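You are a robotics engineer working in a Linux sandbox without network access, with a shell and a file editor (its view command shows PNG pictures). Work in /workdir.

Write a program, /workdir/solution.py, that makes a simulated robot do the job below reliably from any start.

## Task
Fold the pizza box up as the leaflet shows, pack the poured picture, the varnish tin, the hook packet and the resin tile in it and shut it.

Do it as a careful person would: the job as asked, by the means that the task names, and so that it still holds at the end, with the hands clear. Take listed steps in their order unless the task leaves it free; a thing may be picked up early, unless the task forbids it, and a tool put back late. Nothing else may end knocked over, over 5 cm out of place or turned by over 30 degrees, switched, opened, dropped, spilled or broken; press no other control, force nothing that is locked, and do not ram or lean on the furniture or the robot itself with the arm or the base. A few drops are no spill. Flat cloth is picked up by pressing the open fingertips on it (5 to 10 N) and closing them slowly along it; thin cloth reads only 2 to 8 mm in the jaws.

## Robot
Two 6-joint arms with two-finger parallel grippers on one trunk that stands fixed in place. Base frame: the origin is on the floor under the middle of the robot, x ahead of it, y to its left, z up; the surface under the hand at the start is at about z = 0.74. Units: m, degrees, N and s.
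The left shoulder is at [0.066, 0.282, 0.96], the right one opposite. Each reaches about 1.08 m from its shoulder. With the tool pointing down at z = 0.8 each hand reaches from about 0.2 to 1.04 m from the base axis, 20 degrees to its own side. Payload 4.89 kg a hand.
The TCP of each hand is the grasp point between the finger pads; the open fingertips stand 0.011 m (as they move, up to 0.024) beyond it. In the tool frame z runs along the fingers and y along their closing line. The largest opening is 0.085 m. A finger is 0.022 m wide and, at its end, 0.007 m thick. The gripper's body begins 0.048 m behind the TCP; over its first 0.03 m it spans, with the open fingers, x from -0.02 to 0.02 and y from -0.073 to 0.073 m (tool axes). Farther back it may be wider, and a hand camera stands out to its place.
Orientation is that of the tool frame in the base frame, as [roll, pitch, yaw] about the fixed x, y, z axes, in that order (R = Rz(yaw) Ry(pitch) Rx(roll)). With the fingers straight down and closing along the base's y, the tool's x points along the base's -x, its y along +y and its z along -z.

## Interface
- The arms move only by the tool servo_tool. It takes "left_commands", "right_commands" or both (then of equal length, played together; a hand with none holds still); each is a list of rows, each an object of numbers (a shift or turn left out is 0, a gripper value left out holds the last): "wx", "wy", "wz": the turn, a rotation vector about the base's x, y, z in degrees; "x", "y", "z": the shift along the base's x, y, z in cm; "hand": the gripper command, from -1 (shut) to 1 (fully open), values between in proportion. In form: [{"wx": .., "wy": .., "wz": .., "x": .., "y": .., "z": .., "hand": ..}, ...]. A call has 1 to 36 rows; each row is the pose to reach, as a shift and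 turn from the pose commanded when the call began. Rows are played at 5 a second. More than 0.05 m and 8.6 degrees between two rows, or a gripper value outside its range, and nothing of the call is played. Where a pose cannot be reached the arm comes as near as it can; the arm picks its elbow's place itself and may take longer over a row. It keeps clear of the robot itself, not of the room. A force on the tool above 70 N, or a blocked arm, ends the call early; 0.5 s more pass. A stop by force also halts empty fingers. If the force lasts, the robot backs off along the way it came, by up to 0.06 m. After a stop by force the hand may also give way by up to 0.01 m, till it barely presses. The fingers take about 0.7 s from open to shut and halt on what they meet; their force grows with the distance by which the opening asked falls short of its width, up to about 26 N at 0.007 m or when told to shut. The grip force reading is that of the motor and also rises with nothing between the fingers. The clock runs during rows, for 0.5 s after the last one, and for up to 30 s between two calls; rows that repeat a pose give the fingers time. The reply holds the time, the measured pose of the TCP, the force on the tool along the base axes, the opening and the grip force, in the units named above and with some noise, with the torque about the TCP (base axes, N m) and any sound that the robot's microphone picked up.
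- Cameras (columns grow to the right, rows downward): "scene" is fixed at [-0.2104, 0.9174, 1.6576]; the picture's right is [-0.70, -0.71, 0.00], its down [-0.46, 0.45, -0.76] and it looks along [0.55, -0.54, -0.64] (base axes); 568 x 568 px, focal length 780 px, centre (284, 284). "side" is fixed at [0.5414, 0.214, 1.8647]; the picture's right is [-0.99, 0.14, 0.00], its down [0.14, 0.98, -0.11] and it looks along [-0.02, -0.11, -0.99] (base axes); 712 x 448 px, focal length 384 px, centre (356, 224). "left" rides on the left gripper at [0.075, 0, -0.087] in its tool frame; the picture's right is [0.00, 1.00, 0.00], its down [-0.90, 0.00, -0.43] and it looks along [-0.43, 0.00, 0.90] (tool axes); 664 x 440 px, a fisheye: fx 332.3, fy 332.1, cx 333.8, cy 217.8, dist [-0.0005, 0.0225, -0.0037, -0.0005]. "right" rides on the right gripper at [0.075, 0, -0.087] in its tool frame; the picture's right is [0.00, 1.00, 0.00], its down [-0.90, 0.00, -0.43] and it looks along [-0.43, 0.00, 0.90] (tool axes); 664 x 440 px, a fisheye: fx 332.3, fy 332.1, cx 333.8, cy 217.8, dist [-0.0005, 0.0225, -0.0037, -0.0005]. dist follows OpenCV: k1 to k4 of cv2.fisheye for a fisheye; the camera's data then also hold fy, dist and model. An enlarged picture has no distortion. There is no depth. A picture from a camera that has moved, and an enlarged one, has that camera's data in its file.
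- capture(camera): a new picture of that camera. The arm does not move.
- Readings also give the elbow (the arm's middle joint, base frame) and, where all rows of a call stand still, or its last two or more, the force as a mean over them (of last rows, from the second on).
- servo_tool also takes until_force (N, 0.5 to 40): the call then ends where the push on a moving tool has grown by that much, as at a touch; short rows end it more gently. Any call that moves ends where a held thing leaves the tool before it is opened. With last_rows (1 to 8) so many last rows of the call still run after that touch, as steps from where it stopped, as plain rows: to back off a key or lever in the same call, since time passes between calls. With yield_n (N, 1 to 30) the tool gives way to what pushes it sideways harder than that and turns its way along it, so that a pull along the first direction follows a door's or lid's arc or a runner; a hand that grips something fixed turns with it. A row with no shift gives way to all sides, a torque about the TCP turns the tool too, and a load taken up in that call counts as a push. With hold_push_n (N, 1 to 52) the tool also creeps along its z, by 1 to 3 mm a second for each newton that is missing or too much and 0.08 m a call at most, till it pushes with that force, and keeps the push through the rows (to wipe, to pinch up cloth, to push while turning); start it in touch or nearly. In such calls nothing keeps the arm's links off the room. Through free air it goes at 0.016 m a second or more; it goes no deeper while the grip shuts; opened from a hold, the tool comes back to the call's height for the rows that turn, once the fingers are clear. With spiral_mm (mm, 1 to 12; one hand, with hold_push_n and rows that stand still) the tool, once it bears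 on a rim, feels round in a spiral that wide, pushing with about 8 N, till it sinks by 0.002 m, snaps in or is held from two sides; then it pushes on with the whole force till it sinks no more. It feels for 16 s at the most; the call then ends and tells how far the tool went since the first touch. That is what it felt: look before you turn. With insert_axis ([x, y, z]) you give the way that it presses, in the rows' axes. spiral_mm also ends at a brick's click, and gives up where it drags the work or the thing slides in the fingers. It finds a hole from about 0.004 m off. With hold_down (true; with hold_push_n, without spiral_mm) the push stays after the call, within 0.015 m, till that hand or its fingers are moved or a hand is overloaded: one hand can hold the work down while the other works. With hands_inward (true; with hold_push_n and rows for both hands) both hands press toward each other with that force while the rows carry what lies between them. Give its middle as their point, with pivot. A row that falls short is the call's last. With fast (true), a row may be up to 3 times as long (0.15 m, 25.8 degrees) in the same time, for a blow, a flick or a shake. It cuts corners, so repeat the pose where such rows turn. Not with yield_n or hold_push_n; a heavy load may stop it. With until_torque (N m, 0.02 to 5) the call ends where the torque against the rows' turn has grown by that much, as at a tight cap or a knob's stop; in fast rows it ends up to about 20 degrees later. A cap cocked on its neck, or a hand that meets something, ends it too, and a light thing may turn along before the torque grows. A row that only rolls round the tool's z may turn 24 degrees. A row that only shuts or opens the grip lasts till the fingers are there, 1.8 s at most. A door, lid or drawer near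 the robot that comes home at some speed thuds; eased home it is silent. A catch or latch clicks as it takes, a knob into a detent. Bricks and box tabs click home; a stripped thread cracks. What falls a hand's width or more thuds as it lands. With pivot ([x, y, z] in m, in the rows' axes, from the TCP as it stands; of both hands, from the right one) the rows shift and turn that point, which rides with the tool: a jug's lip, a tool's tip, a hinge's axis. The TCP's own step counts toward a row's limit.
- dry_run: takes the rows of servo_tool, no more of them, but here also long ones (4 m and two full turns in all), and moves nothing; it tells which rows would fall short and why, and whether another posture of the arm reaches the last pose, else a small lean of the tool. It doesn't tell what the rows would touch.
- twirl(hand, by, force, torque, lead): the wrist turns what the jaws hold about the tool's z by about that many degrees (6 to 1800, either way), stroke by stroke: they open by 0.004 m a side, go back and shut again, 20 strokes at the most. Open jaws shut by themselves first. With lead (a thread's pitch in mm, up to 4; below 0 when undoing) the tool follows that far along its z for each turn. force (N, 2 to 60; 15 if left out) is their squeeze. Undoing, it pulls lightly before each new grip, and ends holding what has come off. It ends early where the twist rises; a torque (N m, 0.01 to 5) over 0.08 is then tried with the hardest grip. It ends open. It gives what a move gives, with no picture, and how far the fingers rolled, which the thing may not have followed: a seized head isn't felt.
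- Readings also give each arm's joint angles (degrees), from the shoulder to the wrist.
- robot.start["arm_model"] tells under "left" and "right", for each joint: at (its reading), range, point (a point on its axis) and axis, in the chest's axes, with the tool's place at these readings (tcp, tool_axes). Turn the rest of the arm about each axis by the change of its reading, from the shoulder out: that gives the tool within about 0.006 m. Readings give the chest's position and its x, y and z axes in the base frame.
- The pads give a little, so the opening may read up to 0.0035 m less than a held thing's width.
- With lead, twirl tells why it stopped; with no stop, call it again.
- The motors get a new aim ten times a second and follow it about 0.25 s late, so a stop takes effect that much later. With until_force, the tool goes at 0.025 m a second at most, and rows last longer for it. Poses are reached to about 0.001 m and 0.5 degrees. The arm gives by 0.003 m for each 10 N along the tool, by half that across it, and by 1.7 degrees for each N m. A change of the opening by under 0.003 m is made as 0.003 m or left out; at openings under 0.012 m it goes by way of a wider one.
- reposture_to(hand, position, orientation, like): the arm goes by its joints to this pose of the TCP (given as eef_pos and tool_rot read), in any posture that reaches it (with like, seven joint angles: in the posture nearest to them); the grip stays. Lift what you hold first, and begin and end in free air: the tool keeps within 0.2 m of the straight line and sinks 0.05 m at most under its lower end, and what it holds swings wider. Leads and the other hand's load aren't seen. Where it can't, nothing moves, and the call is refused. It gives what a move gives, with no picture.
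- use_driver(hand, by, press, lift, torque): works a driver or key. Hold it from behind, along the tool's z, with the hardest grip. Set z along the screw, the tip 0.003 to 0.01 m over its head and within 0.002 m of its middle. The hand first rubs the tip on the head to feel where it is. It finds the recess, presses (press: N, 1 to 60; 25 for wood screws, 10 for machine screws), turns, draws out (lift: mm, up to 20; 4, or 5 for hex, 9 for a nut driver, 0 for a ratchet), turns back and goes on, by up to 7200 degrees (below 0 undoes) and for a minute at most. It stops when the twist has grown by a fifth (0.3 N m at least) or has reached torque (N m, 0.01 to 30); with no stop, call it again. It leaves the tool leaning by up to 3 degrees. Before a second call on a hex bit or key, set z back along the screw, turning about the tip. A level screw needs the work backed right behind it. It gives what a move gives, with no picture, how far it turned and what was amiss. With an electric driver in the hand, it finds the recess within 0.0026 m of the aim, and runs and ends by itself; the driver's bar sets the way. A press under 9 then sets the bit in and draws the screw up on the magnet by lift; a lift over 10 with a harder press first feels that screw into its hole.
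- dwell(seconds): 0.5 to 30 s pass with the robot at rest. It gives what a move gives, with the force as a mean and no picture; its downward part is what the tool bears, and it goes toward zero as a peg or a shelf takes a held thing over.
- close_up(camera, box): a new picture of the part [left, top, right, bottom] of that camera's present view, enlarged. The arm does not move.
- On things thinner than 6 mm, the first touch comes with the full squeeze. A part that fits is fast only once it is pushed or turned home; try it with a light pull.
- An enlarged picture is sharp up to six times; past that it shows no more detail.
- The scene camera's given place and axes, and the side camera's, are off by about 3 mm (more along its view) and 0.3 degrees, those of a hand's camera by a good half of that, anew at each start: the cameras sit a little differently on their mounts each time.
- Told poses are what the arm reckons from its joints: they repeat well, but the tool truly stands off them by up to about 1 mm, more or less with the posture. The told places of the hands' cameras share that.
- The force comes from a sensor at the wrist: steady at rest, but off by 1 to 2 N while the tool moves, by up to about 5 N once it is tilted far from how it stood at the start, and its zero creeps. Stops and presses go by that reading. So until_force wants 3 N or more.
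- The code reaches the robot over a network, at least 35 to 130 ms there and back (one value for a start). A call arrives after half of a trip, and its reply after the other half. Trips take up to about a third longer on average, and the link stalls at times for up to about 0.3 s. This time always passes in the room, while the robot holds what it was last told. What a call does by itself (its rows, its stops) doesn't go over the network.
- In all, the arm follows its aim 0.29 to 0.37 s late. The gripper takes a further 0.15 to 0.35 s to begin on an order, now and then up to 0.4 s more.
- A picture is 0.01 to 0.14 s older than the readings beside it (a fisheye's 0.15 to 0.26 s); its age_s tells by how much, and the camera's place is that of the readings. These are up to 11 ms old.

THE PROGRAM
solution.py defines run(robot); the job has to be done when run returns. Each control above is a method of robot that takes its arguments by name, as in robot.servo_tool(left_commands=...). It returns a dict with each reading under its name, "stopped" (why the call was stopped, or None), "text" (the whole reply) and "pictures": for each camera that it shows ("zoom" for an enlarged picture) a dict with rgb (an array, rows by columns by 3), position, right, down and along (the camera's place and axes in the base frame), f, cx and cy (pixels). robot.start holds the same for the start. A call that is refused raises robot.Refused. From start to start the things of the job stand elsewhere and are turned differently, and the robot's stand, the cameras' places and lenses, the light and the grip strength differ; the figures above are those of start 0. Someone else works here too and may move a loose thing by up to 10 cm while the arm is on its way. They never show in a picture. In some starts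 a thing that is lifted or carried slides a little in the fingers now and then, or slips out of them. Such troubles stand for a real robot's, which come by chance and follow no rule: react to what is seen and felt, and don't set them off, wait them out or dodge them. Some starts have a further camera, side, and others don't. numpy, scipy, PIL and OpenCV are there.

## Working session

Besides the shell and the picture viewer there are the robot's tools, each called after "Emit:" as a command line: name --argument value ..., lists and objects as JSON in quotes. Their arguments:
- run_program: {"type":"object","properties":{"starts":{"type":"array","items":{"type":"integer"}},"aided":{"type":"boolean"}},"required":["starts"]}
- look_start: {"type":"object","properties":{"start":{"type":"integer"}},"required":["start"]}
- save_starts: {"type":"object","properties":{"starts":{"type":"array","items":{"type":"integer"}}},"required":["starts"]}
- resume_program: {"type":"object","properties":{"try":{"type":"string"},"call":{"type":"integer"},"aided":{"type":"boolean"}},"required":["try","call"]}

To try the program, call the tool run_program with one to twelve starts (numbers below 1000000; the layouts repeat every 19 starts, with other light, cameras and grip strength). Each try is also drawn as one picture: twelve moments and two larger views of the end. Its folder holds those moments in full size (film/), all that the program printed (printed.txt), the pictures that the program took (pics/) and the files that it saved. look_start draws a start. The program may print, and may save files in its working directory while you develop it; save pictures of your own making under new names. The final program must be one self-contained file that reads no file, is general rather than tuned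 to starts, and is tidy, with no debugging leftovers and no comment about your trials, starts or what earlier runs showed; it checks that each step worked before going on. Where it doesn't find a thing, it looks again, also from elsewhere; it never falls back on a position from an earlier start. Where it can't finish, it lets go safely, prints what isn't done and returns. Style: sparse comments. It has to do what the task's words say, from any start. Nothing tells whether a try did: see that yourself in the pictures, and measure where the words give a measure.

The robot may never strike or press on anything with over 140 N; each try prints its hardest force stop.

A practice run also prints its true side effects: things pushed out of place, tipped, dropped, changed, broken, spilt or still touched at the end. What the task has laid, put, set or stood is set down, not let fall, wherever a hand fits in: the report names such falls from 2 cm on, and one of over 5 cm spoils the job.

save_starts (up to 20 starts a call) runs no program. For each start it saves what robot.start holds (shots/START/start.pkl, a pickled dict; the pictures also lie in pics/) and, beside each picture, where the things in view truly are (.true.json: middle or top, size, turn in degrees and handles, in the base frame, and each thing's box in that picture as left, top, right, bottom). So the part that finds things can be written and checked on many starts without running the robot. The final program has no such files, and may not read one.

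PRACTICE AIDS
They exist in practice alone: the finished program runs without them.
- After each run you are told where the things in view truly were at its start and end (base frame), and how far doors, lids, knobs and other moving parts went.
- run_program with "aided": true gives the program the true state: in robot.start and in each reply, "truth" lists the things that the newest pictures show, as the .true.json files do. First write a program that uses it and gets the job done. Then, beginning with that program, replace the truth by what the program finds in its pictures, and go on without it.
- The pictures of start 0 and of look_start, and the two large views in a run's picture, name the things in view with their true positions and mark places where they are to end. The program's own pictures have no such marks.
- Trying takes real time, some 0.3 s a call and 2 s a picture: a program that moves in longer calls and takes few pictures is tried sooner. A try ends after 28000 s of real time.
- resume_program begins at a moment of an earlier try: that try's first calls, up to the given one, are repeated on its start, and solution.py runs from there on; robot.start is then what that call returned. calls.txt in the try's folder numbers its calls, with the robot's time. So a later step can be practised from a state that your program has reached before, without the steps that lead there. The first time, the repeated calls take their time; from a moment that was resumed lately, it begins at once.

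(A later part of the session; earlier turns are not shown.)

Emit:
run_program --starts '[22,23,28,32,39,41,44,49,50,53]' --aided true

```text
start 22: the program ran to its end; ended at 846 s after 388 calls; force stops 0; side effects: none; picture: runs/048_start22/film.png
truly, at the start (base frame, m): pizza box middle [0.616, -0.046, 0.741], turned -21.0 degrees; poured picture middle [0.546, 0.368, 0.748], turned -71.0 degrees; pizza box inside top [0.617, -0.044, 0.743], turned -21.0 degrees; varnish tin middle [0.489, 0.202, 0.749], turned -123.0 degrees; hook packet middle [0.47, -0.244, 0.749], turned 24.0 degrees; resin tile middle [0.861, -0.473, 0.748], turned 10.0 degrees; pizza box lid flap middle [0.739, 0.279, 0.741], turned to 0.0 degrees (shut 90.0, open 0.0); pizza box lid middle [0.699, 0.175, 0.741], turned to 0.0 degrees (shut 90.0, open 0.0); pizza box inner wall middle [0.554, -0.21, 0.741], turned to 0.0 degrees (shut 90.0, open 0.0); pizza box left lid wing middle [0.601, 0.215, 0.741], turned to 0.0 degrees (shut 90.0, open 0.0); pizza box wall top middle [0.564, -0.185, 0.741], turned to -0.0 degrees (shut 90.0, open 0.0); pizza box right front ear middle [0.681, -0.201, 0.741], turned to -0.0 degrees (shut 90.0, open 0.0); pizza box front wall middle [0.573, -0.159, 0.741], turned to -0.0 degrees (shut 90.0, open 0.0); pizza box right lid wing middle [0.799, 0.141, 0.741], turned to 0.0 degrees (shut 90.0, open 0.0); pizza box back wall middle [0.659, 0.067, 0.741], turned to -0.0 degrees (shut 90.0, open 0.0); pizza box left front ear middle [0.465, -0.12, 0.741], turned to -0.0 degrees (shut 90.0, open 0.0)
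truly, at the end (base frame, m): pizza box middle [0.546, -0.064, 0.741], turned 1.0 degrees; poured picture middle [0.547, -0.01, 0.751], turned -89.0 degrees; pizza box inside top [0.546, -0.063, 0.743], turned 1.0 degrees; varnish tin middle [0.495, -0.092, 0.752], turned -121.0 degrees; hook packet middle [0.547, -0.082, 0.752], turned 91.0 degrees; resin tile middle [0.6, -0.087, 0.751], turned -89.0 degrees; pizza box wall top middle [0.548, -0.158, 0.789], turned to 90.6 degrees (shut 90.0, open 0.0); pizza box front wall middle [0.548, -0.161, 0.766], turned to 89.4 degrees (shut 90.0, open 0.0); pizza box inner wall middle [0.548, -0.154, 0.766], turned to 88.5 degrees (shut 90.0, open 0.0); pizza box lid flap middle [0.548, -0.15, 0.769], turned to 86.9 degrees (shut 90.0, open 0.0); pizza box left front ear middle [0.486, -0.159, 0.766], turned to 89.6 degrees (shut 90.0, open 0.0); pizza box right front ear middle [0.61, -0.157, 0.765], turned to 89.6 degrees (shut 90.0, open 0.0); pizza box lid middle [0.546, -0.057, 0.789], turned to 92.7 degrees (shut 90.0, open 0.0); pizza box left lid wing middle [0.461, -0.062, 0.771], turned to 95.9 degrees (shut 90.0, open 0.0); pizza box left side middle [0.455, -0.066, 0.766], turned to 90.0 degrees (shut 90.0, open 0.0); pizza box right lid wing middle [0.631, -0.059, 0.771], turned to 96.4 degrees (shut 90.0, open 0.0)
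truly, parts that move: pizza box lid flap turns from 90 (shut) to 0 (open) degrees: 0 at the start, 0 to 100.7 on the way, 86.9 at the end; pizza box lid turns from 90 (shut) to 0 (open) degrees: 0 at the start, 0 to 92.7 on the way, 92.7 at the end; pizza box inner wall turns from 90 (shut) to 0 (open) degrees: 0 at the start, 0 to 100.8 on the way, 88.5 at the end; pizza box left lid wing turns from 90 (shut) to 0 (open) degrees: 0 at the start, 0 to 162.5 on the way, 95.9 at the end; pizza box wall top turns from 90 (shut) to 0 (open) degrees: -0 at the start, -0 to 98 on the way, 90.6 at the end; pizza box right front ear turns from 90 (shut) to 0 (open) degrees: -0 at the start, -75.3 to 144.6 on the way, 89.6 at the end; pizza box front wall turns from 90 (shut) to 0 (open) degrees: -0 at the start, -0.5 to 90.6 on the way, 89.4 at the end; pizza box right lid wing turns from 90 (shut) to 0 (open) degrees: 0 at the start, 0 to 163.6 on the way, 96.4 at the end
The box is folded, packed and shut.

start 23: the program ran to its end; ended at 765 s after 331 calls; force stops 0; side effects: none; picture: runs/048_start23/film.png
truly, at the start (base frame, m): pizza box middle [0.666, -0.006, 0.741], turned 17.0 degrees; poured picture middle [0.814, 0.379, 0.748], turned 52.0 degrees; pizza box inside top [0.665, -0.004, 0.743], turned 17.0 degrees; varnish tin middle [0.633, 0.422, 0.749], turned 141.0 degrees; hook packet middle [0.836, -0.385, 0.749], turned -179.0 degrees; resin tile middle [0.529, -0.441, 0.748], turned -131.0 degrees; pizza box lid flap middle [0.561, 0.325, 0.741], turned to 0.0 degrees (shut 90.0, open 0.0); pizza box lid middle [0.595, 0.219, 0.741], turned to 0.0 degrees (shut 90.0, open 0.0); pizza box right lid wing middle [0.695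, 0.254, 0.741], turned to 0.0 degrees (shut 90.0, open 0.0); pizza box left lid wing middle [0.493, 0.191, 0.741], turned to 0.0 degrees (shut 90.0, open 0.0); pizza box back wall middle [0.629, 0.109, 0.741], turned to -0.0 degrees (shut 90.0, open 0.0); pizza box left front ear middle [0.592, -0.157, 0.741], turned to -0.0 degrees (shut 90.0, open 0.0); pizza box right back ear middle [0.74, 0.143, 0.741], turned to 0.0 degrees (shut 90.0, open 0.0); pizza box inner wall middle [0.718, -0.173, 0.741], turned to 0.0 degrees (shut 90.0, open 0.0); pizza box wall top middle [0.71, -0.147, 0.741], turned to -0.0 degrees (shut 90.0, open 0.0); pizza box front wall middle [0.702, -0.121, 0.741], turned to -0.0 degrees (shut 90.0, open 0.0)
truly, at the end (base frame, m): pizza box middle [0.548, -0.06, 0.741], turned 0.0 degrees; poured picture middle [0.547, -0.006, 0.751], turned 92.0 degrees; pizza box inside top [0.548, -0.058, 0.743], turned 0.0 degrees; varnish tin middle [0.497, -0.087, 0.752], turned 127.0 degrees; hook packet middle [0.55, -0.078, 0.752], turned 91.0 degrees; resin tile middle [0.605, -0.083, 0.751], turned -90.0 degrees; pizza box wall top middle [0.548, -0.154, 0.789], turned to 91.2 degrees (shut 90.0, open 0.0); pizza box front wall middle [0.548, -0.157, 0.766], turned to 89.4 degrees (shut 90.0, open 0.0); pizza box inner wall middle [0.548, -0.15, 0.766], turned to 88.0 degrees (shut 90.0, open 0.0); pizza box lid flap middle [0.548, -0.145, 0.769], turned to 86.9 degrees (shut 90.0, open 0.0); pizza box right front ear middle [0.611, -0.153, 0.766], turned to 89.6 degrees (shut 90.0, open 0.0); pizza box left front ear middle [0.486, -0.154, 0.765], turned to 89.6 degrees (shut 90.0, open 0.0); pizza box lid middle [0.548, -0.053, 0.789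], turned to 92.7 degrees (shut 90.0, open 0.0); pizza box right lid wing middle [0.633, -0.055, 0.771], turned to 95.7 degrees (shut 90.0, open 0.0); pizza box left lid wing middle [0.462, -0.057, 0.771], turned to 95.3 degrees (shut 90.0, open 0.0); pizza box right side middle [0.639, -0.059, 0.766], turned to 90.0 degrees (shut 90.0, open 0.0)
truly, parts that move: pizza box lid flap turns from 90 (shut) to 0 (open) degrees: 0 at the start, 0 to 99.1 on the way, 86.9 at the end; pizza box lid turns from 90 (shut) to 0 (open) degrees: 0 at the start, 0 to 92.7 on the way, 92.7 at the end; pizza box right lid wing turns from 90 (shut) to 0 (open) degrees: 0 at the start, 0 to 162.5 on the way, 95.7 at the end; pizza box left lid wing turns from 90 (shut) to 0 (open) degrees: 0 at the start, 0 to 161.6 on the way, 95.3 at the end; pizza box back wall turns from 90 (shut) to 0 (open) degrees: -0 at the start, -0.1 to 90.5 on the way, 87.4 at the end; pizza box left front ear turns from 90 (shut) to 0 (open) degrees: -0 at the start, -77.3 to 146 on the way, 89.6 at the end; pizza box right back ear turns from 90 (shut) to 0 (open) degrees: 0 at the start, -74.3 to 144.6 on the way, 89.4 at the end; pizza box inner wall turns from 90 (shut) to 0 (open) degrees: 0 at the start, 0 to 109.1 on the way, 88 at the end
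The box is folded, packed and shut.

start 28: the program ran to its end; ended at 875 s after 387 calls; force stops 0; side effects: none; picture: runs/048_start28/film.png
truly, at the start (base frame, m): pizza box middle [0.565, -0.01, 0.741], turned 176.0 degrees; poured picture middle [0.769, 0.338, 0.748], turned 117.0 degrees; pizza box inside top [0.565, -0.012, 0.743], turned 176.0 degrees; varnish tin middle [0.494, 0.254, 0.749], turned 10.0 degrees; hook packet middle [0.838, -0.315, 0.749], turned 7.0 degrees; resin tile middle [0.507, -0.444, 0.748], turned -145.0 degrees; pizza box left lid wing middle [0.655, -0.256, 0.741], turned to 0.0 degrees (shut 90.0, open 0.0); pizza box lid middle [0.55, -0.246, 0.741], turned to 0.0 degrees (shut 90.0, open 0.0); pizza box lid flap middle [0.543, -0.357, 0.741], turned to 0.0 degrees (shut 90.0, open 0.0); pizza box left back ear middle [0.673, -0.138, 0.741], turned to 0.0 degrees (shut 90.0, open 0.0); pizza box back wall middle [0.558, -0.131, 0.741], turned to -0.0 degrees (shut 90.0, open 0.0); pizza box right lid wing middle [0.444, -0.242, 0.741], turned to 0.0 degrees (shut 90.0, open 0.0); pizza box inner wall middle [0.577, 0.164, 0.741], turned to 0.0 degrees (shut 90.0, open 0.0); pizza box wall top middle [0.575, 0.138, 0.741], turned to -0.0 degrees (shut 90.0, open 0.0); pizza box front wall middle [0.573, 0.11, 0.741], turned to -0.0 degrees (shut 90.0, open 0.0); pizza box right front ear middle [0.458, 0.119, 0.741], turned to -0.0 degrees (shut 90.0, open 0.0)
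truly, at the end (base frame, m): pizza box middle [0.545, 0.065, 0.741], turned 180.0 degrees; poured picture middle [0.545, 0.013, 0.751], turned 89.0 degrees; pizza box inside top [0.545, 0.064, 0.743], turned 180.0 degrees; varnish tin middle [0.493, 0.091, 0.752], turned -9.0 degrees; hook packet middle [0.546, 0.085, 0.752], turned -90.0 degrees; resin tile middle [0.597, 0.089, 0.751], turned -90.0 degrees; pizza box wall top middle [0.545, 0.159, 0.79], turned to 86.7 degrees (shut 90.0, open 0.0); pizza box front wall middle [0.545, 0.162, 0.766], turned to 89.4 degrees (shut 90.0, open 0.0); pizza box inner wall middle [0.545, 0.155, 0.766], turned to 92.5 degrees (shut 90.0, open 0.0); pizza box lid flap middle [0.545, 0.151, 0.77], turned to 87.1 degrees (shut 90.0, open 0.0); pizza box left front ear middle [0.607, 0.159, 0.766], turned to 89.6 degrees (shut 90.0, open 0.0); pizza box right front ear middle [0.483, 0.159, 0.765], turned to 89.6 degrees (shut 90.0, open 0.0); pizza box lid middle [0.545, 0.058, 0.79], turned to 92.5 degrees (shut 90.0, open 0.0); pizza box left lid wing middle [0.63, 0.061, 0.771], turned to 95.2 degrees (shut 90.0, open 0.0); pizza box left side middle [0.636, 0.065, 0.766], turned to 90.0 degrees (shut 90.0, open 0.0); pizza box right lid wing middle [0.459, 0.062, 0.771], turned to 94.3 degrees (shut 90.0, open 0.0)
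truly, parts that move: pizza box left lid wing turns from 90 (shut) to 0 (open) degrees: 0 at the start, 0 to 160.7 on the way, 95.2 at the end; pizza box lid turns from 90 (shut) to 0 (open) degrees: 0 at the start, 0 to 92.5 on the way, 92.5 at the end; pizza box lid flap turns from 90 (shut) to 0 (open) degrees: 0 at the start, 0 to 106.4 on the way, 87.1 at the end; pizza box left back ear turns from 90 (shut) to 0 (open) degrees: 0 at the start, -75.6 to 144.3 on the way, 89.4 at the end; pizza box back wall turns from 90 (shut) to 0 (open) degrees: -0 at the start, -0.1 to 90.6 on the way, 87.4 at the end; pizza box right lid wing turns from 90 (shut) to 0 (open) degrees: 0 at the start, 0 to 159.3 on the way, 94.3 at the end; pizza box inner wall turns from 90 (shut) to 0 (open) degrees: 0 at the start, 0 to 109.1 on the way, 92.5 at the end; pizza box wall top turns from 90 (shut) to 0 (open) degrees: -0 at the start, -0.1 to 98.2 on the way, 86.7 at the end
The box is folded, packed and shut.

start 32: the program ran to its end; ended at 871 s after 381 calls; force stops 0; side effects: none; picture: runs/048_start32/film.png
truly, at the start (base frame, m): pizza box middle [0.809, 0.136, 0.741], turned 178.0 degrees; poured picture middle [0.971, 0.375, 0.748], turned -167.0 degrees; pizza box inside top [0.808, 0.135, 0.743], turned 178.0 degrees; varnish tin middle [0.608, 0.026, 0.749], turned 155.0 degrees; hook packet middle [0.601, -0.324, 0.749], turned -146.0 degrees; resin tile middle [0.833, -0.429, 0.748], turned -16.0 degrees; pizza box lid flap middle [0.796, -0.211, 0.741], turned to 0.0 degrees (shut 90.0, open 0.0); pizza box right lid wing middle [0.694, -0.099, 0.741], turned to 0.0 degrees (shut 90.0, open 0.0); pizza box lid middle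 [0.8, -0.1, 0.741], turned to 0.0 degrees (shut 90.0, open 0.0); pizza box right side middle [0.693, 0.14, 0.741], turned to 0.0 degrees (shut 90.0, open 0.0); pizza box left lid wing middle [0.906, -0.107, 0.741], turned to 0.0 degrees (shut 90.0, open 0.0); pizza box right front ear middle [0.698, 0.263, 0.741], turned to -0.0 degrees (shut 90.0, open 0.0); pizza box right back ear middle [0.689, 0.02, 0.741], turned to 0.0 degrees (shut 90.0, open 0.0); pizza box back wall middle [0.804, 0.016, 0.741], turned to -0.0 degrees (shut 90.0, open 0.0); pizza box front wall middle [0.813, 0.257, 0.741], turned to -0.0 degrees (shut 90.0, open 0.0); pizza box wall top middle [0.814, 0.284, 0.741], turned to -0.0 degrees (shut 90.0, open 0.0)
truly, at the end (base frame, m): pizza box middle [0.647, 0.106, 0.741], turned -179.0 degrees; poured picture middle [0.648, 0.053, 0.751], turned -89.0 degrees; pizza box inside top [0.647, 0.104, 0.743], turned -179.0 degrees; varnish tin middle [0.594, 0.13, 0.752], turned 170.0 degrees; hook packet middle [0.649, 0.126, 0.752], turned -90.0 degrees; resin tile middle [0.701, 0.131, 0.751], turned -90.0 degrees; pizza box wall top middle [0.646, 0.2, 0.79], turned to 88.4 degrees (shut 90.0, open 0.0); pizza box front wall middle [0.646, 0.203, 0.766], turned to 89.4 degrees (shut 90.0, open 0.0); pizza box inner wall middle [0.646, 0.196, 0.766], turned to 90.8 degrees (shut 90.0, open 0.0); pizza box lid flap middle [0.646, 0.191, 0.769], turned to 86.9 degrees (shut 90.0, open 0.0); pizza box left front ear middle [0.708, 0.2, 0.765], turned to 89.6 degrees (shut 90.0, open 0.0); pizza box right front ear middle [0.584, 0.199, 0.765], turned to 89.6 degrees (shut 90.0, open 0.0); pizza box lid middle [0.647, 0.099, 0.789], turned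 to 92.7 degrees (shut 90.0, open 0.0); pizza box left lid wing middle [0.732, 0.103, 0.771], turned to 95.1 degrees (shut 90.0, open 0.0); pizza box left side middle [0.739, 0.107, 0.766], turned to 90.2 degrees (shut 90.0, open 0.0); pizza box right lid wing middle [0.562, 0.101, 0.771], turned to 95.0 degrees (shut 90.0, open 0.0)
truly, parts that move: pizza box lid flap turns from 90 (shut) to 0 (open) degrees: 0 at the start, 0 to 99.4 on the way, 86.9 at the end; pizza box right lid wing turns from 90 (shut) to 0 (open) degrees: 0 at the start, 0 to 161.1 on the way, 95 at the end; pizza box lid turns from 90 (shut) to 0 (open) degrees: 0 at the start, 0 to 92.7 on the way, 92.7 at the end; pizza box right side turns from 90 (shut) to 0 (open) degrees: 0 at the start, 0 to 160.4 on the way, 90.2 at the end; pizza box left lid wing turns from 90 (shut) to 0 (open) degrees: 0 at the start, 0 to 161.3 on the way, 95.1 at the end; pizza box right front ear turns from 90 (shut) to 0 (open) degrees: -0 at the start, -77.2 to 146.9 on the way, 89.6 at the end; pizza box right back ear turns from 90 (shut) to 0 (open) degrees: 0 at the start, -77.2 to 144.9 on the way, 89.4 at the end; pizza box back wall turns from 90 (shut) to 0 (open) degrees: -0 at the start, -0.1 to 90.5 on the way, 87.4 at the end
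The box is folded, packed and shut.

start 39: the program ran to its end; ended at 887 s after 385 calls; force stops 0; side effects: none; picture: runs/048_start39/film.png
truly, at the start (base frame, m): pizza box middle [0.572, 0.042, 0.741], turned -168.0 degrees; poured picture middle [0.689, 0.344, 0.748], turned -72.0 degrees; pizza box inside top [0.573, 0.04, 0.743], turned -168.0 degrees; varnish tin middle [0.551, 0.335, 0.749], turned 110.0 degrees; hook packet middle [0.447, -0.361, 0.749], turned 35.0 degrees; resin tile middle [0.711, -0.352, 0.748], turned -10.0 degrees; pizza box left front ear middle [0.659, 0.186, 0.741], turned to -0.0 degrees (shut 90.0, open 0.0); pizza box inner wall middle [0.535, 0.213, 0.741], turned to 0.0 degrees (shut 90.0, open 0.0); pizza box wall top middle [0.541, 0.187, 0.741], turned to -0.0 degrees (shut 90.0, open 0.0); pizza box right lid wing middle [0.521, -0.215, 0.741], turned to 0.0 degrees (shut 90.0, open 0.0); pizza box front wall middle [0.546, 0.16, 0.741], turned to -0.0 degrees (shut 90.0, open 0.0); pizza box right back ear middle [0.486, -0.1, 0.741], turned to 0.0 degrees (shut 90.0, open 0.0); pizza box lid middle [0.623, -0.189, 0.741], turned to 0.0 degrees (shut 90.0, open 0.0); pizza box back wall middle [0.599, -0.076, 0.741], turned to -0.0 degrees (shut 90.0, open 0.0); pizza box lid flap middle [0.647, -0.297, 0.741], turned to 0.0 degrees (shut 90.0, open 0.0); pizza box left lid wing middle [0.727, -0.169, 0.741], turned to 0.0 degrees (shut 90.0, open 0.0)
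truly, at the end (base frame, m): pizza box middle [0.497, 0.109, 0.741], turned -180.0 degrees; poured picture middle [0.497, 0.055, 0.751], turned -90.0 degrees; pizza box inside top [0.497, 0.107, 0.743], turned -180.0 degrees; varnish tin middle [0.445, 0.132, 0.752], turned 95.0 degrees; hook packet middle [0.5, 0.127, 0.752], turned 90.0 degrees; pizza box wall top middle [0.497, 0.202, 0.789], turned to 94.1 degrees (shut 90.0, open 0.0); pizza box front wall middle [0.497, 0.206, 0.766], turned to 89.4 degrees (shut 90.0, open 0.0); pizza box inner wall middle [0.497, 0.198, 0.765], turned to 85.0 degrees (shut 90.0, open 0.0); pizza box lid flap middle [0.497, 0.194, 0.769], turned to 86.8 degrees (shut 90.0, open 0.0); pizza box left front ear middle [0.56, 0.202, 0.766], turned to 89.6 degrees (shut 90.0, open 0.0); pizza box right front ear middle [0.435, 0.202, 0.766], turned to 89.6 degrees (shut 90.0, open 0.0); pizza box lid middle [0.497, 0.102, 0.789], turned to 92.8 degrees (shut 90.0, open 0.0); pizza box left lid wing middle [0.583, 0.105, 0.77], turned to 95.0 degrees (shut 90.0, open 0.0); pizza box left side middle [0.589, 0.109, 0.766], turned to 90.0 degrees (shut 90.0, open 0.0); pizza box right lid wing middle [0.412, 0.105, 0.77], turned to 94.8 degrees (shut 90.0, open 0.0); pizza box right side middle [0.406, 0.109, 0.766], turned to 90.0 degrees (shut 90.0, open 0.0)
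truly, parts that move: pizza box left front ear turns from 90 (shut) to 0 (open) degrees: -0 at the start, -74.7 to 148.1 on the way, 89.6 at the end; pizza box inner wall turns from 90 (shut) to 0 (open) degrees: 0 at the start, 0 to 99.6 on the way, 85 at the end; pizza box wall top turns from 90 (shut) to 0 (open) degrees: -0 at the start, -0.1 to 97.5 on the way, 94.1 at the end; pizza box right lid wing turns from 90 (shut) to 0 (open) degrees: 0 at the start, 0 to 160.7 on the way, 94.8 at the end; pizza box front wall turns from 90 (shut) to 0 (open) degrees: -0 at the start, -0.2 to 90.6 on the way, 89.4 at the end; pizza box right back ear turns from 90 (shut) to 0 (open) degrees: 0 at the start, -78.2 to 145.8 on the way, 89.4 at the end; pizza box lid turns from 90 (shut) to 0 (open) degrees: 0 at the start, 0 to 92.8 on the way, 92.8 at the end; pizza box back wall turns from 90 (shut) to 0 (open) degrees: -0 at the start, -1.9 to 90.5 on the way, 87.4 at the end
The box is folded, packed and shut.

start 41: the program ran to its end; ended at 797 s after 374 calls; force stops 0; side effects: none; picture: runs/048_start41/film.png
truly, at the start (base frame, m): pizza box middle [0.616, -0.046, 0.741], turned -21.0 degrees; poured picture middle [0.546, 0.368, 0.748], turned -71.0 degrees; pizza box inside top [0.617, -0.044, 0.743], turned -21.0 degrees; varnish tin middle [0.489, 0.202, 0.749], turned -123.0 degrees; hook packet middle [0.47, -0.244, 0.749], turned 24.0 degrees; resin tile middle [0.861, -0.473, 0.748], turned 10.0 degrees; pizza box inner wall middle [0.554, -0.21, 0.741], turned to 0.0 degrees (shut 90.0, open 0.0); pizza box wall top middle [0.564, -0.185, 0.741], turned to -0.0 degrees (shut 90.0, open 0.0); pizza box left back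 ear middle [0.55, 0.107, 0.741], turned to 0.0 degrees (shut 90.0, open 0.0); pizza box front wall middle [0.573, -0.159, 0.741], turned to -0.0 degrees (shut 90.0, open 0.0); pizza box left lid wing middle [0.601, 0.215, 0.741], turned to 0.0 degrees (shut 90.0, open 0.0); pizza box right front ear middle [0.681, -0.201, 0.741], turned to -0.0 degrees (shut 90.0, open 0.0); pizza box back wall middle [0.659, 0.067, 0.741], turned to -0.0 degrees (shut 90.0, open 0.0); pizza box left front ear middle [0.465, -0.12, 0.741], turned to -0.0 degrees (shut 90.0, open 0.0); pizza box lid middle [0.699, 0.175, 0.741], turned to 0.0 degrees (shut 90.0, open 0.0); pizza box left side middle [0.508, -0.005, 0.741], turned to 0.0 degrees (shut 90.0, open 0.0)
truly, at the end (base frame, m): pizza box middle [0.499, -0.062, 0.741], turned 0.0 degrees; poured picture middle [0.499, -0.007, 0.751], turned -90.0 degrees; pizza box inside top [0.499, -0.06, 0.743], turned 0.0 degrees; varnish tin middle [0.447, -0.087, 0.752], turned -123.0 degrees; hook packet middle [0.5, -0.08, 0.752], turned 90.0 degrees; resin tile middle [0.562, -0.109, 0.751], turned 80.0 degrees; pizza box wall top middle [0.5, -0.155, 0.789], turned to 92.6 degrees (shut 90.0, open 0.0); pizza box right front ear middle [0.562, -0.155, 0.765], turned to 89.6 degrees (shut 90.0, open 0.0); pizza box right side middle [0.591, -0.061, 0.766], turned to 90.5 degrees (shut 90.0, open 0.0); pizza box inner wall middle [0.5, -0.152, 0.766], turned to 86.6 degrees (shut 90.0, open 0.0); pizza box front wall middle [0.5, -0.159, 0.766], turned to 89.4 degrees (shut 90.0, open 0.0); pizza box left front ear middle [0.437, -0.156, 0.765], turned to 89.6 degrees (shut 90.0, open 0.0); pizza box right back ear middle [0.563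, 0.034, 0.765], turned to 85.7 degrees (shut 90.0, open 0.0); pizza box left side middle [0.408, -0.062, 0.766], turned to 90.0 degrees (shut 90.0, open 0.0); pizza box back wall middle [0.499, 0.055, 0.754], turned to 31.1 degrees (shut 90.0, open 0.0); pizza box lid flap middle [0.498, 0.226, 0.89], turned to 56.8 degrees (shut 90.0, open 0.0)
truly, parts that move: pizza box inner wall turns from 90 (shut) to 0 (open) degrees: 0 at the start, 0 to 100.2 on the way, 86.6 at the end; pizza box wall top turns from 90 (shut) to 0 (open) degrees: -0 at the start, -0 to 98.1 on the way, 92.6 at the end; pizza box left back ear turns from 90 (shut) to 0 (open) degrees: 0 at the start, -78 to 145.5 on the way, 85.6 at the end; pizza box front wall turns from 90 (shut) to 0 (open) degrees: -0 at the start, -0.4 to 90.6 on the way, 89.4 at the end; pizza box left lid wing turns from 90 (shut) to 0 (open) degrees: 0 at the start, 0 to 163.3 on the way, 96.9 at the end; pizza box right front ear turns from 90 (shut) to 0 (open) degrees: -0 at the start, -75.3 to 147.3 on the way, 89.6 at the end; pizza box back wall turns from 90 (shut) to 0 (open) degrees: -0 at the start, -0.1 to 31.4 on the way, 31.1 at the end; pizza box left front ear turns from 90 (shut) to 0 (open) degrees: -0 at the start, -78 to 146.3 on the way, 89.6 at the end
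Stopped: the resin tile is not in the box. Not done: pack the things, shut the box, slide it clear of the table's edge.

start 44: the program ran to its end; ended at 814 s after 366 calls; force stops 0; side effects: none; picture: runs/048_start44/film.png
truly, at the start (base frame, m): pizza box middle [0.709, -0.025, 0.741], turned 160.0 degrees; poured picture middle [0.681, 0.353, 0.748], turned 142.0 degrees; pizza box inside top [0.708, -0.027, 0.743], turned 160.0 degrees; varnish tin middle [0.563, 0.153, 0.749], turned 24.0 degrees; hook packet middle [0.607, -0.462, 0.749], turned 178.0 degrees; resin tile middle [0.736, -0.397, 0.748], turned -114.0 degrees; pizza box right front ear middle [0.641, 0.129, 0.741], turned to -0.0 degrees (shut 90.0, open 0.0); pizza box right side middle [0.6, 0.014, 0.741], turned to 0.0 degrees (shut 90.0, open 0.0); pizza box lid middle [0.629, -0.248, 0.741], turned to 0.0 degrees (shut 90.0, open 0.0); pizza box lid flap middle [0.592, -0.352, 0.741], turned to 0.0 degrees (shut 90.0, open 0.0); pizza box right lid wing middle [0.529, -0.215, 0.741], turned to 0.0 degrees (shut 90.0, open 0.0); pizza box left lid wing middle [0.728, -0.286, 0.741], turned to 0.0 degrees (shut 90.0, open 0.0); pizza box front wall middle [0.75, 0.089, 0.741], turned to -0.0 degrees (shut 90.0, open 0.0); pizza box wall top middle [0.759, 0.114, 0.741], turned to -0.0 degrees (shut 90.0, open 0.0); pizza box back wall middle [0.668, -0.139, 0.741], turned to -0.0 degrees (shut 90.0, open 0.0); pizza box inner wall middle [0.768, 0.14, 0.741], turned to 0.0 degrees (shut 90.0, open 0.0)
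truly, at the end (base frame, m): pizza box middle [0.595, -0.003, 0.741], turned -180.0 degrees; poured picture middle [0.594, -0.057, 0.751], turned 90.0 degrees; pizza box inside top [0.595, -0.005, 0.743], turned -180.0 degrees; varnish tin middle [0.543, 0.019, 0.752], turned 23.0 degrees; hook packet middle [0.597, 0.015, 0.752], turned -90.0 degrees; resin tile middle [0.65, 0.02, 0.751], turned -179.0 degrees; pizza box wall top middle [0.595, 0.09, 0.789], turned to 92.5 degrees (shut 90.0, open 0.0); pizza box back wall middle [0.596, -0.101, 0.766], turned to 87.4 degrees (shut 90.0, open 0.0); pizza box front wall middle [0.595, 0.094, 0.766], turned to 89.4 degrees (shut 90.0, open 0.0); pizza box left back ear middle [0.66, -0.096, 0.765], turned to 89.4 degrees (shut 90.0, open 0.0); pizza box right back ear middle [0.531, -0.097, 0.765], turned to 89.4 degrees (shut 90.0, open 0.0); pizza box inner wall middle [0.595, 0.086, 0.766], turned to 86.7 degrees (shut 90.0, open 0.0); pizza box left front ear middle [0.657, 0.09, 0.766], turned to 89.6 degrees (shut 90.0, open 0.0); pizza box lid flap middle [0.595, 0.082, 0.77], turned to 86.9 degrees (shut 90.0, open 0.0); pizza box right front ear middle [0.532, 0.09, 0.766], turned to 89.6 degrees (shut 90.0, open 0.0); pizza box lid middle [0.595, -0.01, 0.789], turned to 92.7 degrees (shut 90.0, open 0.0)
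truly, parts that move: pizza box right front ear turns from 90 (shut) to 0 (open) degrees: -0 at the start, -77.4 to 146.6 on the way, 89.6 at the end; pizza box right side turns from 90 (shut) to 0 (open) degrees: 0 at the start, 0 to 160.5 on the way, 90 at the end; pizza box lid turns from 90 (shut) to 0 (open) degrees: 0 at the start, -0.1 to 92.7 on the way, 92.7 at the end; pizza box lid flap turns from 90 (shut) to 0 (open) degrees: 0 at the start, 0 to 106.6 on the way, 86.9 at the end; pizza box right lid wing turns from 90 (shut) to 0 (open) degrees: 0 at the start, 0 to 160.6 on the way, 95.1 at the end; pizza box left lid wing turns from 90 (shut) to 0 (open) degrees: 0 at the start, 0 to 160.4 on the way, 95 at the end; pizza box front wall turns from 90 (shut) to 0 (open) degrees: -0 at the start, -0.2 to 90.6 on the way, 89.4 at the end; pizza box wall top turns from 90 (shut) to 0 (open) degrees: -0 at the start, -0.2 to 97.8 on the way, 92.5 at the end
The box is folded, packed and shut.

start 49: the program ran to its end; ended at 826 s after 362 calls; force stops 0; side effects: none; picture: runs/048_start49/film.png
truly, at the start (base frame, m): pizza box middle [0.677, 0.055, 0.741], turned -160.0 degrees; poured picture middle [0.707, 0.425, 0.748], turned -95.0 degrees; pizza box inside top [0.678, 0.053, 0.743], turned -160.0 degrees; varnish tin middle [0.464, 0.164, 0.749], turned 124.0 degrees; hook packet middle [0.574, -0.323, 0.749], turned -3.0 degrees; resin tile middle [0.559, -0.437, 0.748], turned -169.0 degrees; pizza box right lid wing middle [0.658, -0.206, 0.741], turned to 0.0 degrees (shut 90.0, open 0.0); pizza box inner wall middle [0.618, 0.22, 0.741], turned to 0.0 degrees (shut 90.0, open 0.0); pizza box wall top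 middle [0.627, 0.194, 0.741], turned to 0.0 degrees (shut 90.0, open 0.0); pizza box right back ear middle [0.609, -0.097, 0.741], turned to 0.0 degrees (shut 90.0, open 0.0); pizza box right front ear middle [0.527, 0.131, 0.741], turned to 0.0 degrees (shut 90.0, open 0.0); pizza box front wall middle [0.636, 0.168, 0.741], turned to -0.0 degrees (shut 90.0, open 0.0); pizza box lid middle [0.757, -0.168, 0.741], turned to 0.0 degrees (shut 90.0, open 0.0); pizza box lid flap middle [0.794, -0.272, 0.741], turned to 0.0 degrees (shut 90.0, open 0.0); pizza box back wall middle [0.718, -0.059, 0.741], turned to -0.0 degrees (shut 90.0, open 0.0); pizza box left front ear middle [0.744, 0.209, 0.741], turned to -0.0 degrees (shut 90.0, open 0.0)
truly, at the end (base frame, m): pizza box middle [0.545, 0.069, 0.741], turned 180.0 degrees; poured picture middle [0.545, 0.018, 0.751], turned -90.0 degrees; pizza box inside top [0.545, 0.067, 0.743], turned 180.0 degrees; varnish tin middle [0.492, 0.092, 0.752], turned 100.0 degrees; hook packet middle [0.546, 0.091, 0.752], turned 90.0 degrees; resin tile middle [0.599, 0.096, 0.751], turned -180.0 degrees; pizza box wall top middle [0.545, 0.162, 0.79], turned to 88.5 degrees (shut 90.0, open 0.0); pizza box front wall middle [0.545, 0.166, 0.766], turned to 89.4 degrees (shut 90.0, open 0.0); pizza box inner wall middle [0.545, 0.158, 0.766], turned to 90.7 degrees (shut 90.0, open 0.0); pizza box lid flap middle [0.545, 0.154, 0.77], turned to 87.1 degrees (shut 90.0, open 0.0); pizza box left front ear middle [0.607, 0.162, 0.766], turned to 89.6 degrees (shut 90.0, open 0.0); pizza box right front ear middle [0.482, 0.162, 0.766], turned to 89.6 degrees (shut 90.0, open 0.0); pizza box lid middle [0.545, 0.062, 0.79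], turned to 92.5 degrees (shut 90.0, open 0.0); pizza box left lid wing middle [0.63, 0.065, 0.771], turned to 96.1 degrees (shut 90.0, open 0.0); pizza box left side middle [0.636, 0.069, 0.766], turned to 90.0 degrees (shut 90.0, open 0.0); pizza box right lid wing middle [0.459, 0.065, 0.771], turned to 95.4 degrees (shut 90.0, open 0.0)
truly, parts that move: pizza box right lid wing turns from 90 (shut) to 0 (open) degrees: 0 at the start, 0 to 161 on the way, 95.4 at the end; pizza box inner wall turns from 90 (shut) to 0 (open) degrees: 0 at the start, 0 to 108.9 on the way, 90.7 at the end; pizza box wall top turns from 90 (shut) to 0 (open) degrees: 0 at the start, -0.1 to 98.3 on the way, 88.5 at the end; pizza box right back ear turns from 90 (shut) to 0 (open) degrees: 0 at the start, -76.3 to 147.2 on the way, 89.4 at the end; pizza box right front ear turns from 90 (shut) to 0 (open) degrees: 0 at the start, -76.4 to 147.3 on the way, 89.6 at the end; pizza box front wall turns from 90 (shut) to 0 (open) degrees: -0 at the start, -0.3 to 90.6 on the way, 89.4 at the end; pizza box lid turns from 90 (shut) to 0 (open) degrees: 0 at the start, 0 to 92.5 on the way, 92.5 at the end; pizza box lid flap turns from 90 (shut) to 0 (open) degrees: 0 at the start, 0 to 107.7 on the way, 87.1 at the end
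The box is folded, packed and shut.

start 50: the program ran to its end; ended at 798 s after 357 calls; force stops 0; side effects: none; picture: runs/048_start50/film.png
truly, at the start (base frame, m): pizza box middle [0.636, 0.018, 0.741], turned 149.0 degrees; poured picture middle [0.694, 0.407, 0.748], turned -167.0 degrees; pizza box inside top [0.636, 0.016, 0.743], turned 149.0 degrees; varnish tin middle [0.56, 0.235, 0.749], turned 115.0 degrees; hook packet middle [0.898, -0.411, 0.749], turned -38.0 degrees; resin tile middle [0.887, -0.314, 0.748], turned 135.0 degrees; pizza box left lid wing middle [0.603, -0.242, 0.741], turned to 0.0 degrees (shut 90.0, open 0.0); pizza box right front ear middle [0.601, 0.182, 0.741], turned to -0.0 degrees (shut 90.0, open 0.0); pizza box left back ear middle [0.673, -0.145, 0.741], turned to 0.0 degrees (shut 90.0, open 0.0); pizza box right side middle [0.537, 0.077, 0.741], turned to 0.0 degrees (shut 90.0, open 0.0); pizza box lid middle [0.514, -0.185, 0.741], turned to 0.0 degrees (shut 90.0, open 0.0); pizza box lid flap middle [0.457, -0.28, 0.741], turned to 0.0 degrees (shut 90.0, open 0.0); pizza box front wall middle [0.699, 0.121, 0.741], turned to -0.0 degrees (shut 90.0, open 0.0); pizza box wall top middle [0.713, 0.145, 0.741], turned to -0.0 degrees (shut 90.0, open 0.0); pizza box inner wall middle [0.727, 0.168, 0.741], turned to 0.0 degrees (shut 90.0, open 0.0); pizza box back wall middle [0.574, -0.086, 0.741], turned to -0.0 degrees (shut 90.0, open 0.0)
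truly, at the end (base frame, m): pizza box middle [0.595, 0.024, 0.741], turned 180.0 degrees; poured picture middle [0.594, -0.031, 0.751], turned -91.0 degrees; pizza box inside top [0.595, 0.022, 0.743], turned 180.0 degrees; varnish tin middle [0.543, 0.046, 0.752], turned 115.0 degrees; hook packet middle [0.597, 0.042, 0.752], turned -90.0 degrees; resin tile middle [0.65, 0.047, 0.751], turned 90.0 degrees; pizza box wall top middle [0.595, 0.117, 0.789], turned to 94.2 degrees (shut 90.0, open 0.0); pizza box front wall middle [0.595, 0.121, 0.766], turned to 89.4 degrees (shut 90.0, open 0.0); pizza box inner wall middle [0.595, 0.113, 0.765], turned to 84.9 degrees (shut 90.0, open 0.0); pizza box lid flap middle [0.595, 0.109, 0.77], turned to 87.0 degrees (shut 90.0, open 0.0); pizza box left front ear middle [0.657, 0.117, 0.766], turned to 89.6 degrees (shut 90.0, open 0.0); pizza box right front ear middle [0.533, 0.117, 0.766], turned to 89.6 degrees (shut 90.0, open 0.0); pizza box back wall middle [0.594, -0.074, 0.766], turned to 87.4 degrees (shut 90.0, open 0.0); pizza box left back ear middle [0.659, -0.07, 0.765], turned to 89.4 degrees (shut 90.0, open 0.0); pizza box right back ear middle [0.53, -0.069, 0.765], turned to 89.4 degrees (shut 90.0, open 0.0); pizza box lid middle [0.595, 0.017, 0.79], turned to 92.6 degrees (shut 90.0, open 0.0)
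truly, parts that move: pizza box left lid wing turns from 90 (shut) to 0 (open) degrees: 0 at the start, 0 to 161.1 on the way, 95 at the end; pizza box right front ear turns from 90 (shut) to 0 (open) degrees: -0 at the start, -78.3 to 146.6 on the way, 89.6 at the end; pizza box left back ear turns from 90 (shut) to 0 (open) degrees: 0 at the start, -74.7 to 145.9 on the way, 89.4 at the end; pizza box right side turns from 90 (shut) to 0 (open) degrees: 0 at the start, 0 to 160.7 on the way, 90 at the end; pizza box lid turns from 90 (shut) to 0 (open) degrees: 0 at the start, 0 to 92.6 on the way, 92.6 at the end; pizza box lid flap turns from 90 (shut) to 0 (open) degrees: 0 at the start, 0 to 103.6 on the way, 87 at the end; pizza box front wall turns from 90 (shut) to 0 (open) degrees: -0 at the start, -0.4 to 90.6 on the way, 89.4 at the end; pizza box wall top turns from 90 (shut) to 0 (open) degrees: -0 at the start, -0 to 98.2 on the way, 94.2 at the end
The box is folded, packed and shut.

start 53: the program ran to its end; ended at 789 s after 348 calls; force stops 0; side effects: none; picture: runs/048_start53/film.png
truly, at the start (base frame, m): pizza box middle [0.589, 0.156, 0.741], turned 154.0 degrees; poured picture middle [0.781, 0.41, 0.748], turned 39.0 degrees; pizza box inside top [0.588, 0.154, 0.743], turned 154.0 degrees; varnish tin middle [0.528, 0.501, 0.749], turned 38.0 degrees; hook packet middle [0.665, -0.277, 0.749], turned -90.0 degrees; resin tile middle [0.857, -0.244, 0.748], turned -6.0 degrees; pizza box right front ear middle [0.539, 0.316, 0.741], turned to -0.0 degrees (shut 90.0, open 0.0); pizza box left lid wing middle [0.579, -0.106, 0.741], turned to 0.0 degrees (shut 90.0, open 0.0); pizza box lid middle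 [0.485, -0.057, 0.741], turned to 0.0 degrees (shut 90.0, open 0.0); pizza box lid flap middle [0.437, -0.156, 0.741], turned to 0.0 degrees (shut 90.0, open 0.0); pizza box left back ear middle [0.64, -0.003, 0.741], turned to 0.0 degrees (shut 90.0, open 0.0); pizza box right side middle [0.485, 0.206, 0.741], turned to 0.0 degrees (shut 90.0, open 0.0); pizza box inner wall middle [0.666, 0.313, 0.741], turned to 0.0 degrees (shut 90.0, open 0.0); pizza box wall top middle [0.654, 0.289, 0.741], turned to -0.0 degrees (shut 90.0, open 0.0); pizza box back wall middle [0.536, 0.047, 0.741], turned to -0.0 degrees (shut 90.0, open 0.0); pizza box front wall middle [0.642, 0.264, 0.741], turned to -0.0 degrees (shut 90.0, open 0.0)
truly, at the end (base frame, m): pizza box middle [0.498, 0.13, 0.741], turned -179.0 degrees; poured picture middle [0.498, 0.076, 0.751], turned 91.0 degrees; pizza box inside top [0.498, 0.128, 0.743], turned -179.0 degrees; varnish tin middle [0.447, 0.152, 0.752], turned 9.0 degrees; hook packet middle [0.5, 0.148, 0.752], turned -89.0 degrees; resin tile middle [0.551, 0.154, 0.751], turned -89.0 degrees; pizza box wall top middle [0.497, 0.224, 0.789], turned to 94.6 degrees (shut 90.0, open 0.0); pizza box front wall middle [0.497, 0.227, 0.766], turned to 89.4 degrees (shut 90.0, open 0.0); pizza box lid flap middle [0.497, 0.215, 0.77], turned to 87.0 degrees (shut 90.0, open 0.0); pizza box inner wall middle [0.497, 0.22, 0.765], turned to 84.6 degrees (shut 90.0, open 0.0); pizza box left front ear middle [0.559, 0.224, 0.765], turned to 89.6 degrees (shut 90.0, open 0.0); pizza box right front ear middle [0.435, 0.223, 0.766], turned to 89.6 degrees (shut 90.0, open 0.0); pizza box lid middle [0.498, 0.123, 0.79], turned to 92.5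 degrees (shut 90.0, open 0.0); pizza box left lid wing middle [0.584, 0.127, 0.771], turned to 95.5 degrees (shut 90.0, open 0.0); pizza box left side middle [0.59, 0.131, 0.766], turned to 90.3 degrees (shut 90.0, open 0.0); pizza box right lid wing middle [0.413, 0.125, 0.771], turned to 95.1 degrees (shut 90.0, open 0.0)
truly, parts that move: pizza box right front ear turns from 90 (shut) to 0 (open) degrees: -0 at the start, -77.3 to 146.6 on the way, 89.6 at the end; pizza box left lid wing turns from 90 (shut) to 0 (open) degrees: 0 at the start, 0 to 161.7 on the way, 95.5 at the end; pizza box lid turns from 90 (shut) to 0 (open) degrees: 0 at the start, 0 to 92.5 on the way, 92.5 at the end; pizza box lid flap turns from 90 (shut) to 0 (open) degrees: 0 at the start, 0 to 101.3 on the way, 87 at the end; pizza box left back ear turns from 90 (shut) to 0 (open) degrees: 0 at the start, -74.1 to 145.5 on the way, 89.4 at the end; pizza box right side turns from 90 (shut) to 0 (open) degrees: 0 at the start, 0 to 160.4 on the way, 90 at the end; pizza box inner wall turns from 90 (shut) to 0 (open) degrees: 0 at the start, 0 to 108.5 on the way, 84.6 at the end; pizza box wall top turns from 90 (shut) to 0 (open) degrees: -0 at the start, -0 to 98.2 on the way, 94.6 at the end
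The box is folded, packed and shut.
```

```bash
cd /workdir && W=170 ./L 41 raise_lid XXX 048 | grep -v "go<hover\|go<park" | tail -75; for d in runs/048_start*; do echo "## $d"; grep -n '!!' $d/log.txt | grep -v "roll_front\|click" | cut -c1-150; done
```

```text
637 carry<put_in L[184 30 62]f[-0 0 -1]w50 
641 carry<put_in L[-1 51 98]f[-0 -0 -0]w50 
642 carry<put_in L[-1 51 98]f[-0 -0 -0]w50 
    track ok c0.59 moved[1 3]y-0.0 box[-1.0 -2.7]y-0 
644 set_down<put_in L[-0 50 97]f[0 -0 -1]w50 box[-1.0 -2.7]y-0 
649 set_down<put_in L[-0 50 28]f[-0 0 0]w50 
651 grip<set_down L[-1 51 28]f[-0 -0 -1]w57 
652 rise<set_down L[-1 51 70]f[-0 0 -1]w57 
654 go<transfer L[-1 51 121]f[0 0 0]w85 
    see_item ok picture [0 52 3] y-90 err[1 0] tilt0
    see_item ok tin [193 458 0] y-90 err[0 0] tilt0
    see_item ok tin [193 458 0] y-90 err[1 0] tilt0
664 pick<transfer L[193 458 50]f[-0 0 -0]w70 
666 pick<transfer L[193 458 25]f[-1 1 -1]w70 
668 grip<pick L[193 458 25]f[-1 1 -1]w45 
669 pick<transfer L[193 458 25]f[-1 1 -1]w45 
674 carry<put_in L[184 458 62]f[-1 0 -0]w45 
679 carry<put_in L[184 31 62]f[-0 0 -0]w45 
683 carry<put_in L[-53 -23 100]f[1 0 -1]w45 
684 carry<put_in L[-53 -23 100]f[1 -0 -1]w45 
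    track ok c0.64 moved[-0 -4]y0.3 box[-0.7 1.3]y-1 
686 set_down<put_in L[-53 -23 100]f[0 0 -1]w45 box[-0.7 1.3]y-1 
692 set_down<put_in L[-53 -23 28]f[-0 -0 1]w45 
693 grip<set_down L[-53 -23 28]f[0 -0 -1]w54 
694 rise<set_down L[-53 -23 70]f[1 0 -1]w54 
697 go<transfer L[-52 -23 120]f[-0 1 -1]w85 
    see_item ok tin [-53 -22 3] y90 err[-0 1] tilt0
    see_item ok hooks [29 -297 0] y-1 err[1 0] tilt0
    see_item ok hooks [29 -297 0] y-1 err[0 0] tilt0
710 pick<transfer F[29 -297 47]f[1 0 1]w85 
711 pick<transfer F[29 -297 22]f[1 1 1]w85 
713 grip<pick F[29 -297 22]f[0 0 1]w59 
714 pick<transfer F[29 -297 22]f[0 1 0]w59 
717 carry<put_in F[22 -229 62]f[0 0 1]w59 
720 carry<put_in F[1 -18 99]f[0 0 1]w59 
722 carry<put_in F[1 -19 99]f[1 0 0]w59 
    track ok c0.77 moved[-0 3]y-0.3 box[-0.3 -1.2]y-0 
723 set_down<put_in F[1 -19 99]f[-0 1 0]w59 box[-0.3 -1.2]y-0 
729 set_down<put_in F[1 -19 25]f[0 1 1]w59 
731 grip<set_down F[1 -19 25]f[0 0 0]w68 
732 rise<set_down F[1 -19 70]f[1 1 0]w68 
734 go<transfer F[1 -19 121]f[0 1 -0]w85 
    see_item ok hooks [1 -19 3] y-180 err[0 1] tilt0
    see_item ok tile [361 -411 0] y-79 err[0 2] tilt0
    see_item ok tile [361 -414 0] y-79 err[0 -1] tilt0
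744 pick<transfer F[361 -414 51]f[0 1 0]w66 
746 pick<transfer F[361 -414 25]f[0 1 1]w66 
748 grip<pick F[361 -415 25]f[-0 1 1]w42 
749 pick<transfer F[361 -415 25]f[0 1 1]w42 
754 carry<put_in F[93 -210 62]f[1 -0 -0]w42 
757 carry<put_in F[58 -44 100]f[-0 0 1]w34 !!['stopped in row 16 (right hand): LEFT']
    !!SNAG carry<put_in ('stopped in row 16 (right hand): the held thing left the tool; the commanded pose is now the measur
760 go<transfer F[58 -44 121]f[-0 1 0]w85 
    see_item ok tile [63 -47 3] y-10 err[0 1] tilt180
764 go<look F[0 -30 161]f[1 1 0]w85 
    track ok c0.78 moved[0 -1]y0.1 box[-0.4 -0.2]y-0 
    see_item ok tile [63 -47 3] y-11 err[0 1] tilt180
    see_item ok tile [62 -46 3] y-10 err[0 2] tilt180
771 pick<transfer F[62 -46 75]f[1 0 1]w54 
772 pick<transfer F[63 -46 69]f[0 1 3]w54 
773 rise<pick F[63 -46 120]f[1 1 -1]w54 
776 go<look F[-0 -30 160]f[1 0 -0]w85 
    track ok c0.78 moved[0 -0]y-0.0 box[-0.4 -0.1]y-0 
    see_item ok tile [63 -47 3] y-11 err[1 1] tilt180
    see_item ok tile [62 -46 3] y-10 err[0 2] tilt180
783 pick<transfer F[62 -46 75]f[-0 1 0]w54 
784 pick<transfer F[62 -46 69]f[-0 1 3]w54 
785 rise<pick F[63 -46 120]f[-0 1 -0]w54 
788 go<look F[-0 -30 160]f[0 -0 1]w85 
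    track ok c0.77 moved[-0 0]y-0.1 box[-0.2 -0.5]y-0 
    see_item ok tile [63 -46 3] y-10 err[1 1] tilt180
    see_item ok tile [62 -49 3] y-10 err[-1 -1] tilt180
794 pick<transfer F[62 -48 75]f[1 1 0]w54 
796 pick<transfer F[62 -49 69]f[0 3 2]w54 
797 rise<pick F[62 -48 119]f[0 1 0]w54 
## runs/048_start22
340:784 lower_lid<shut F[-1 -103 84]f[-1 -2 1]w0 L[-0 65 64]f[0 2 1]w86 lid=79 !!['stopped in row 5 (left hand): LEFT']
344:789 lower_lid<shut F[0 -120 95]f[-1 0 0]w0 lid=87 flap=90 box[1.2 -1.9]y0 !!['stopped in row 4 (left hand): LEFT']
## runs/048_start23
267:    track !!NO c0.51 moved[0 0]y0.0 box[-0.8 -0.3]y-1 
287:706 lower_lid<shut F[0 -103 78]f[-2 -4 1]w0 L[-0 63 62]f[1 2 2]w86 lid=82 !!['stopped in row 3 (left hand): LEFT']
## runs/048_start28
223:565 carry<put_in F[176 -237 62]f[-0 -1 1]w42 !!['stopped in row 6 (left hand): LEFT']
224:    !!SNAG carry<put_in ('stopped in row 6 (left hand): the held thing left the tool; the commanded pose is now the measured
299:728 carry<put_in L[77 -14 99]f[-0 1 0]w34 !!['stopped in row 13 (right hand): LEFT']
300:    !!SNAG carry<put_in ('stopped in row 13 (right hand): the held thing left the tool; the commanded pose is now the measur
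302:    see_item !!NO tile [77 -14 0] y123
## runs/048_start32
337:812 lower_lid<shut F[-0 -104 76]f[0 -3 0]w0 L[1 61 60]f[1 3 2]w86 flap=93 back=87 lid=85 !!['stopped in row 4 (right hand): LEFT']
## runs/048_start39
307:    see_item !!NO tile [255 487 0] y91 err[44 -75] tilt0
341:826 lower_lid<shut F[0 -103 77]f[-1 -2 -2]w0 L[-0 63 62]f[-1 2 1]w86 lid=82 !!['stopped in row 4 (right hand): LEFT']
## runs/048_start41
320:757 carry<put_in F[58 -44 100]f[-0 0 1]w34 !!['stopped in row 16 (right hand): LEFT']
321:    !!SNAG carry<put_in ('stopped in row 16 (right hand): the held thing left the tool; the commanded pose is now the measur
## runs/048_start44
## runs/048_start49
44:95 carry<put_aside F[-36 -337 62]f[0 1 0]w35 !!['stopped in row 13 (left hand): LEFT']
45:    !!SNAG carry<put_aside ('stopped in row 13 (left hand): the held thing left the tool; the commanded pose is now the measure
## runs/048_start50
313:742 lower_lid<shut F[0 -120 97]f[-0 -2 -1]w0 back=87 lid=87 flap=90 !!['stopped in row 4 (right hand): LEFT']
## runs/048_start53
```

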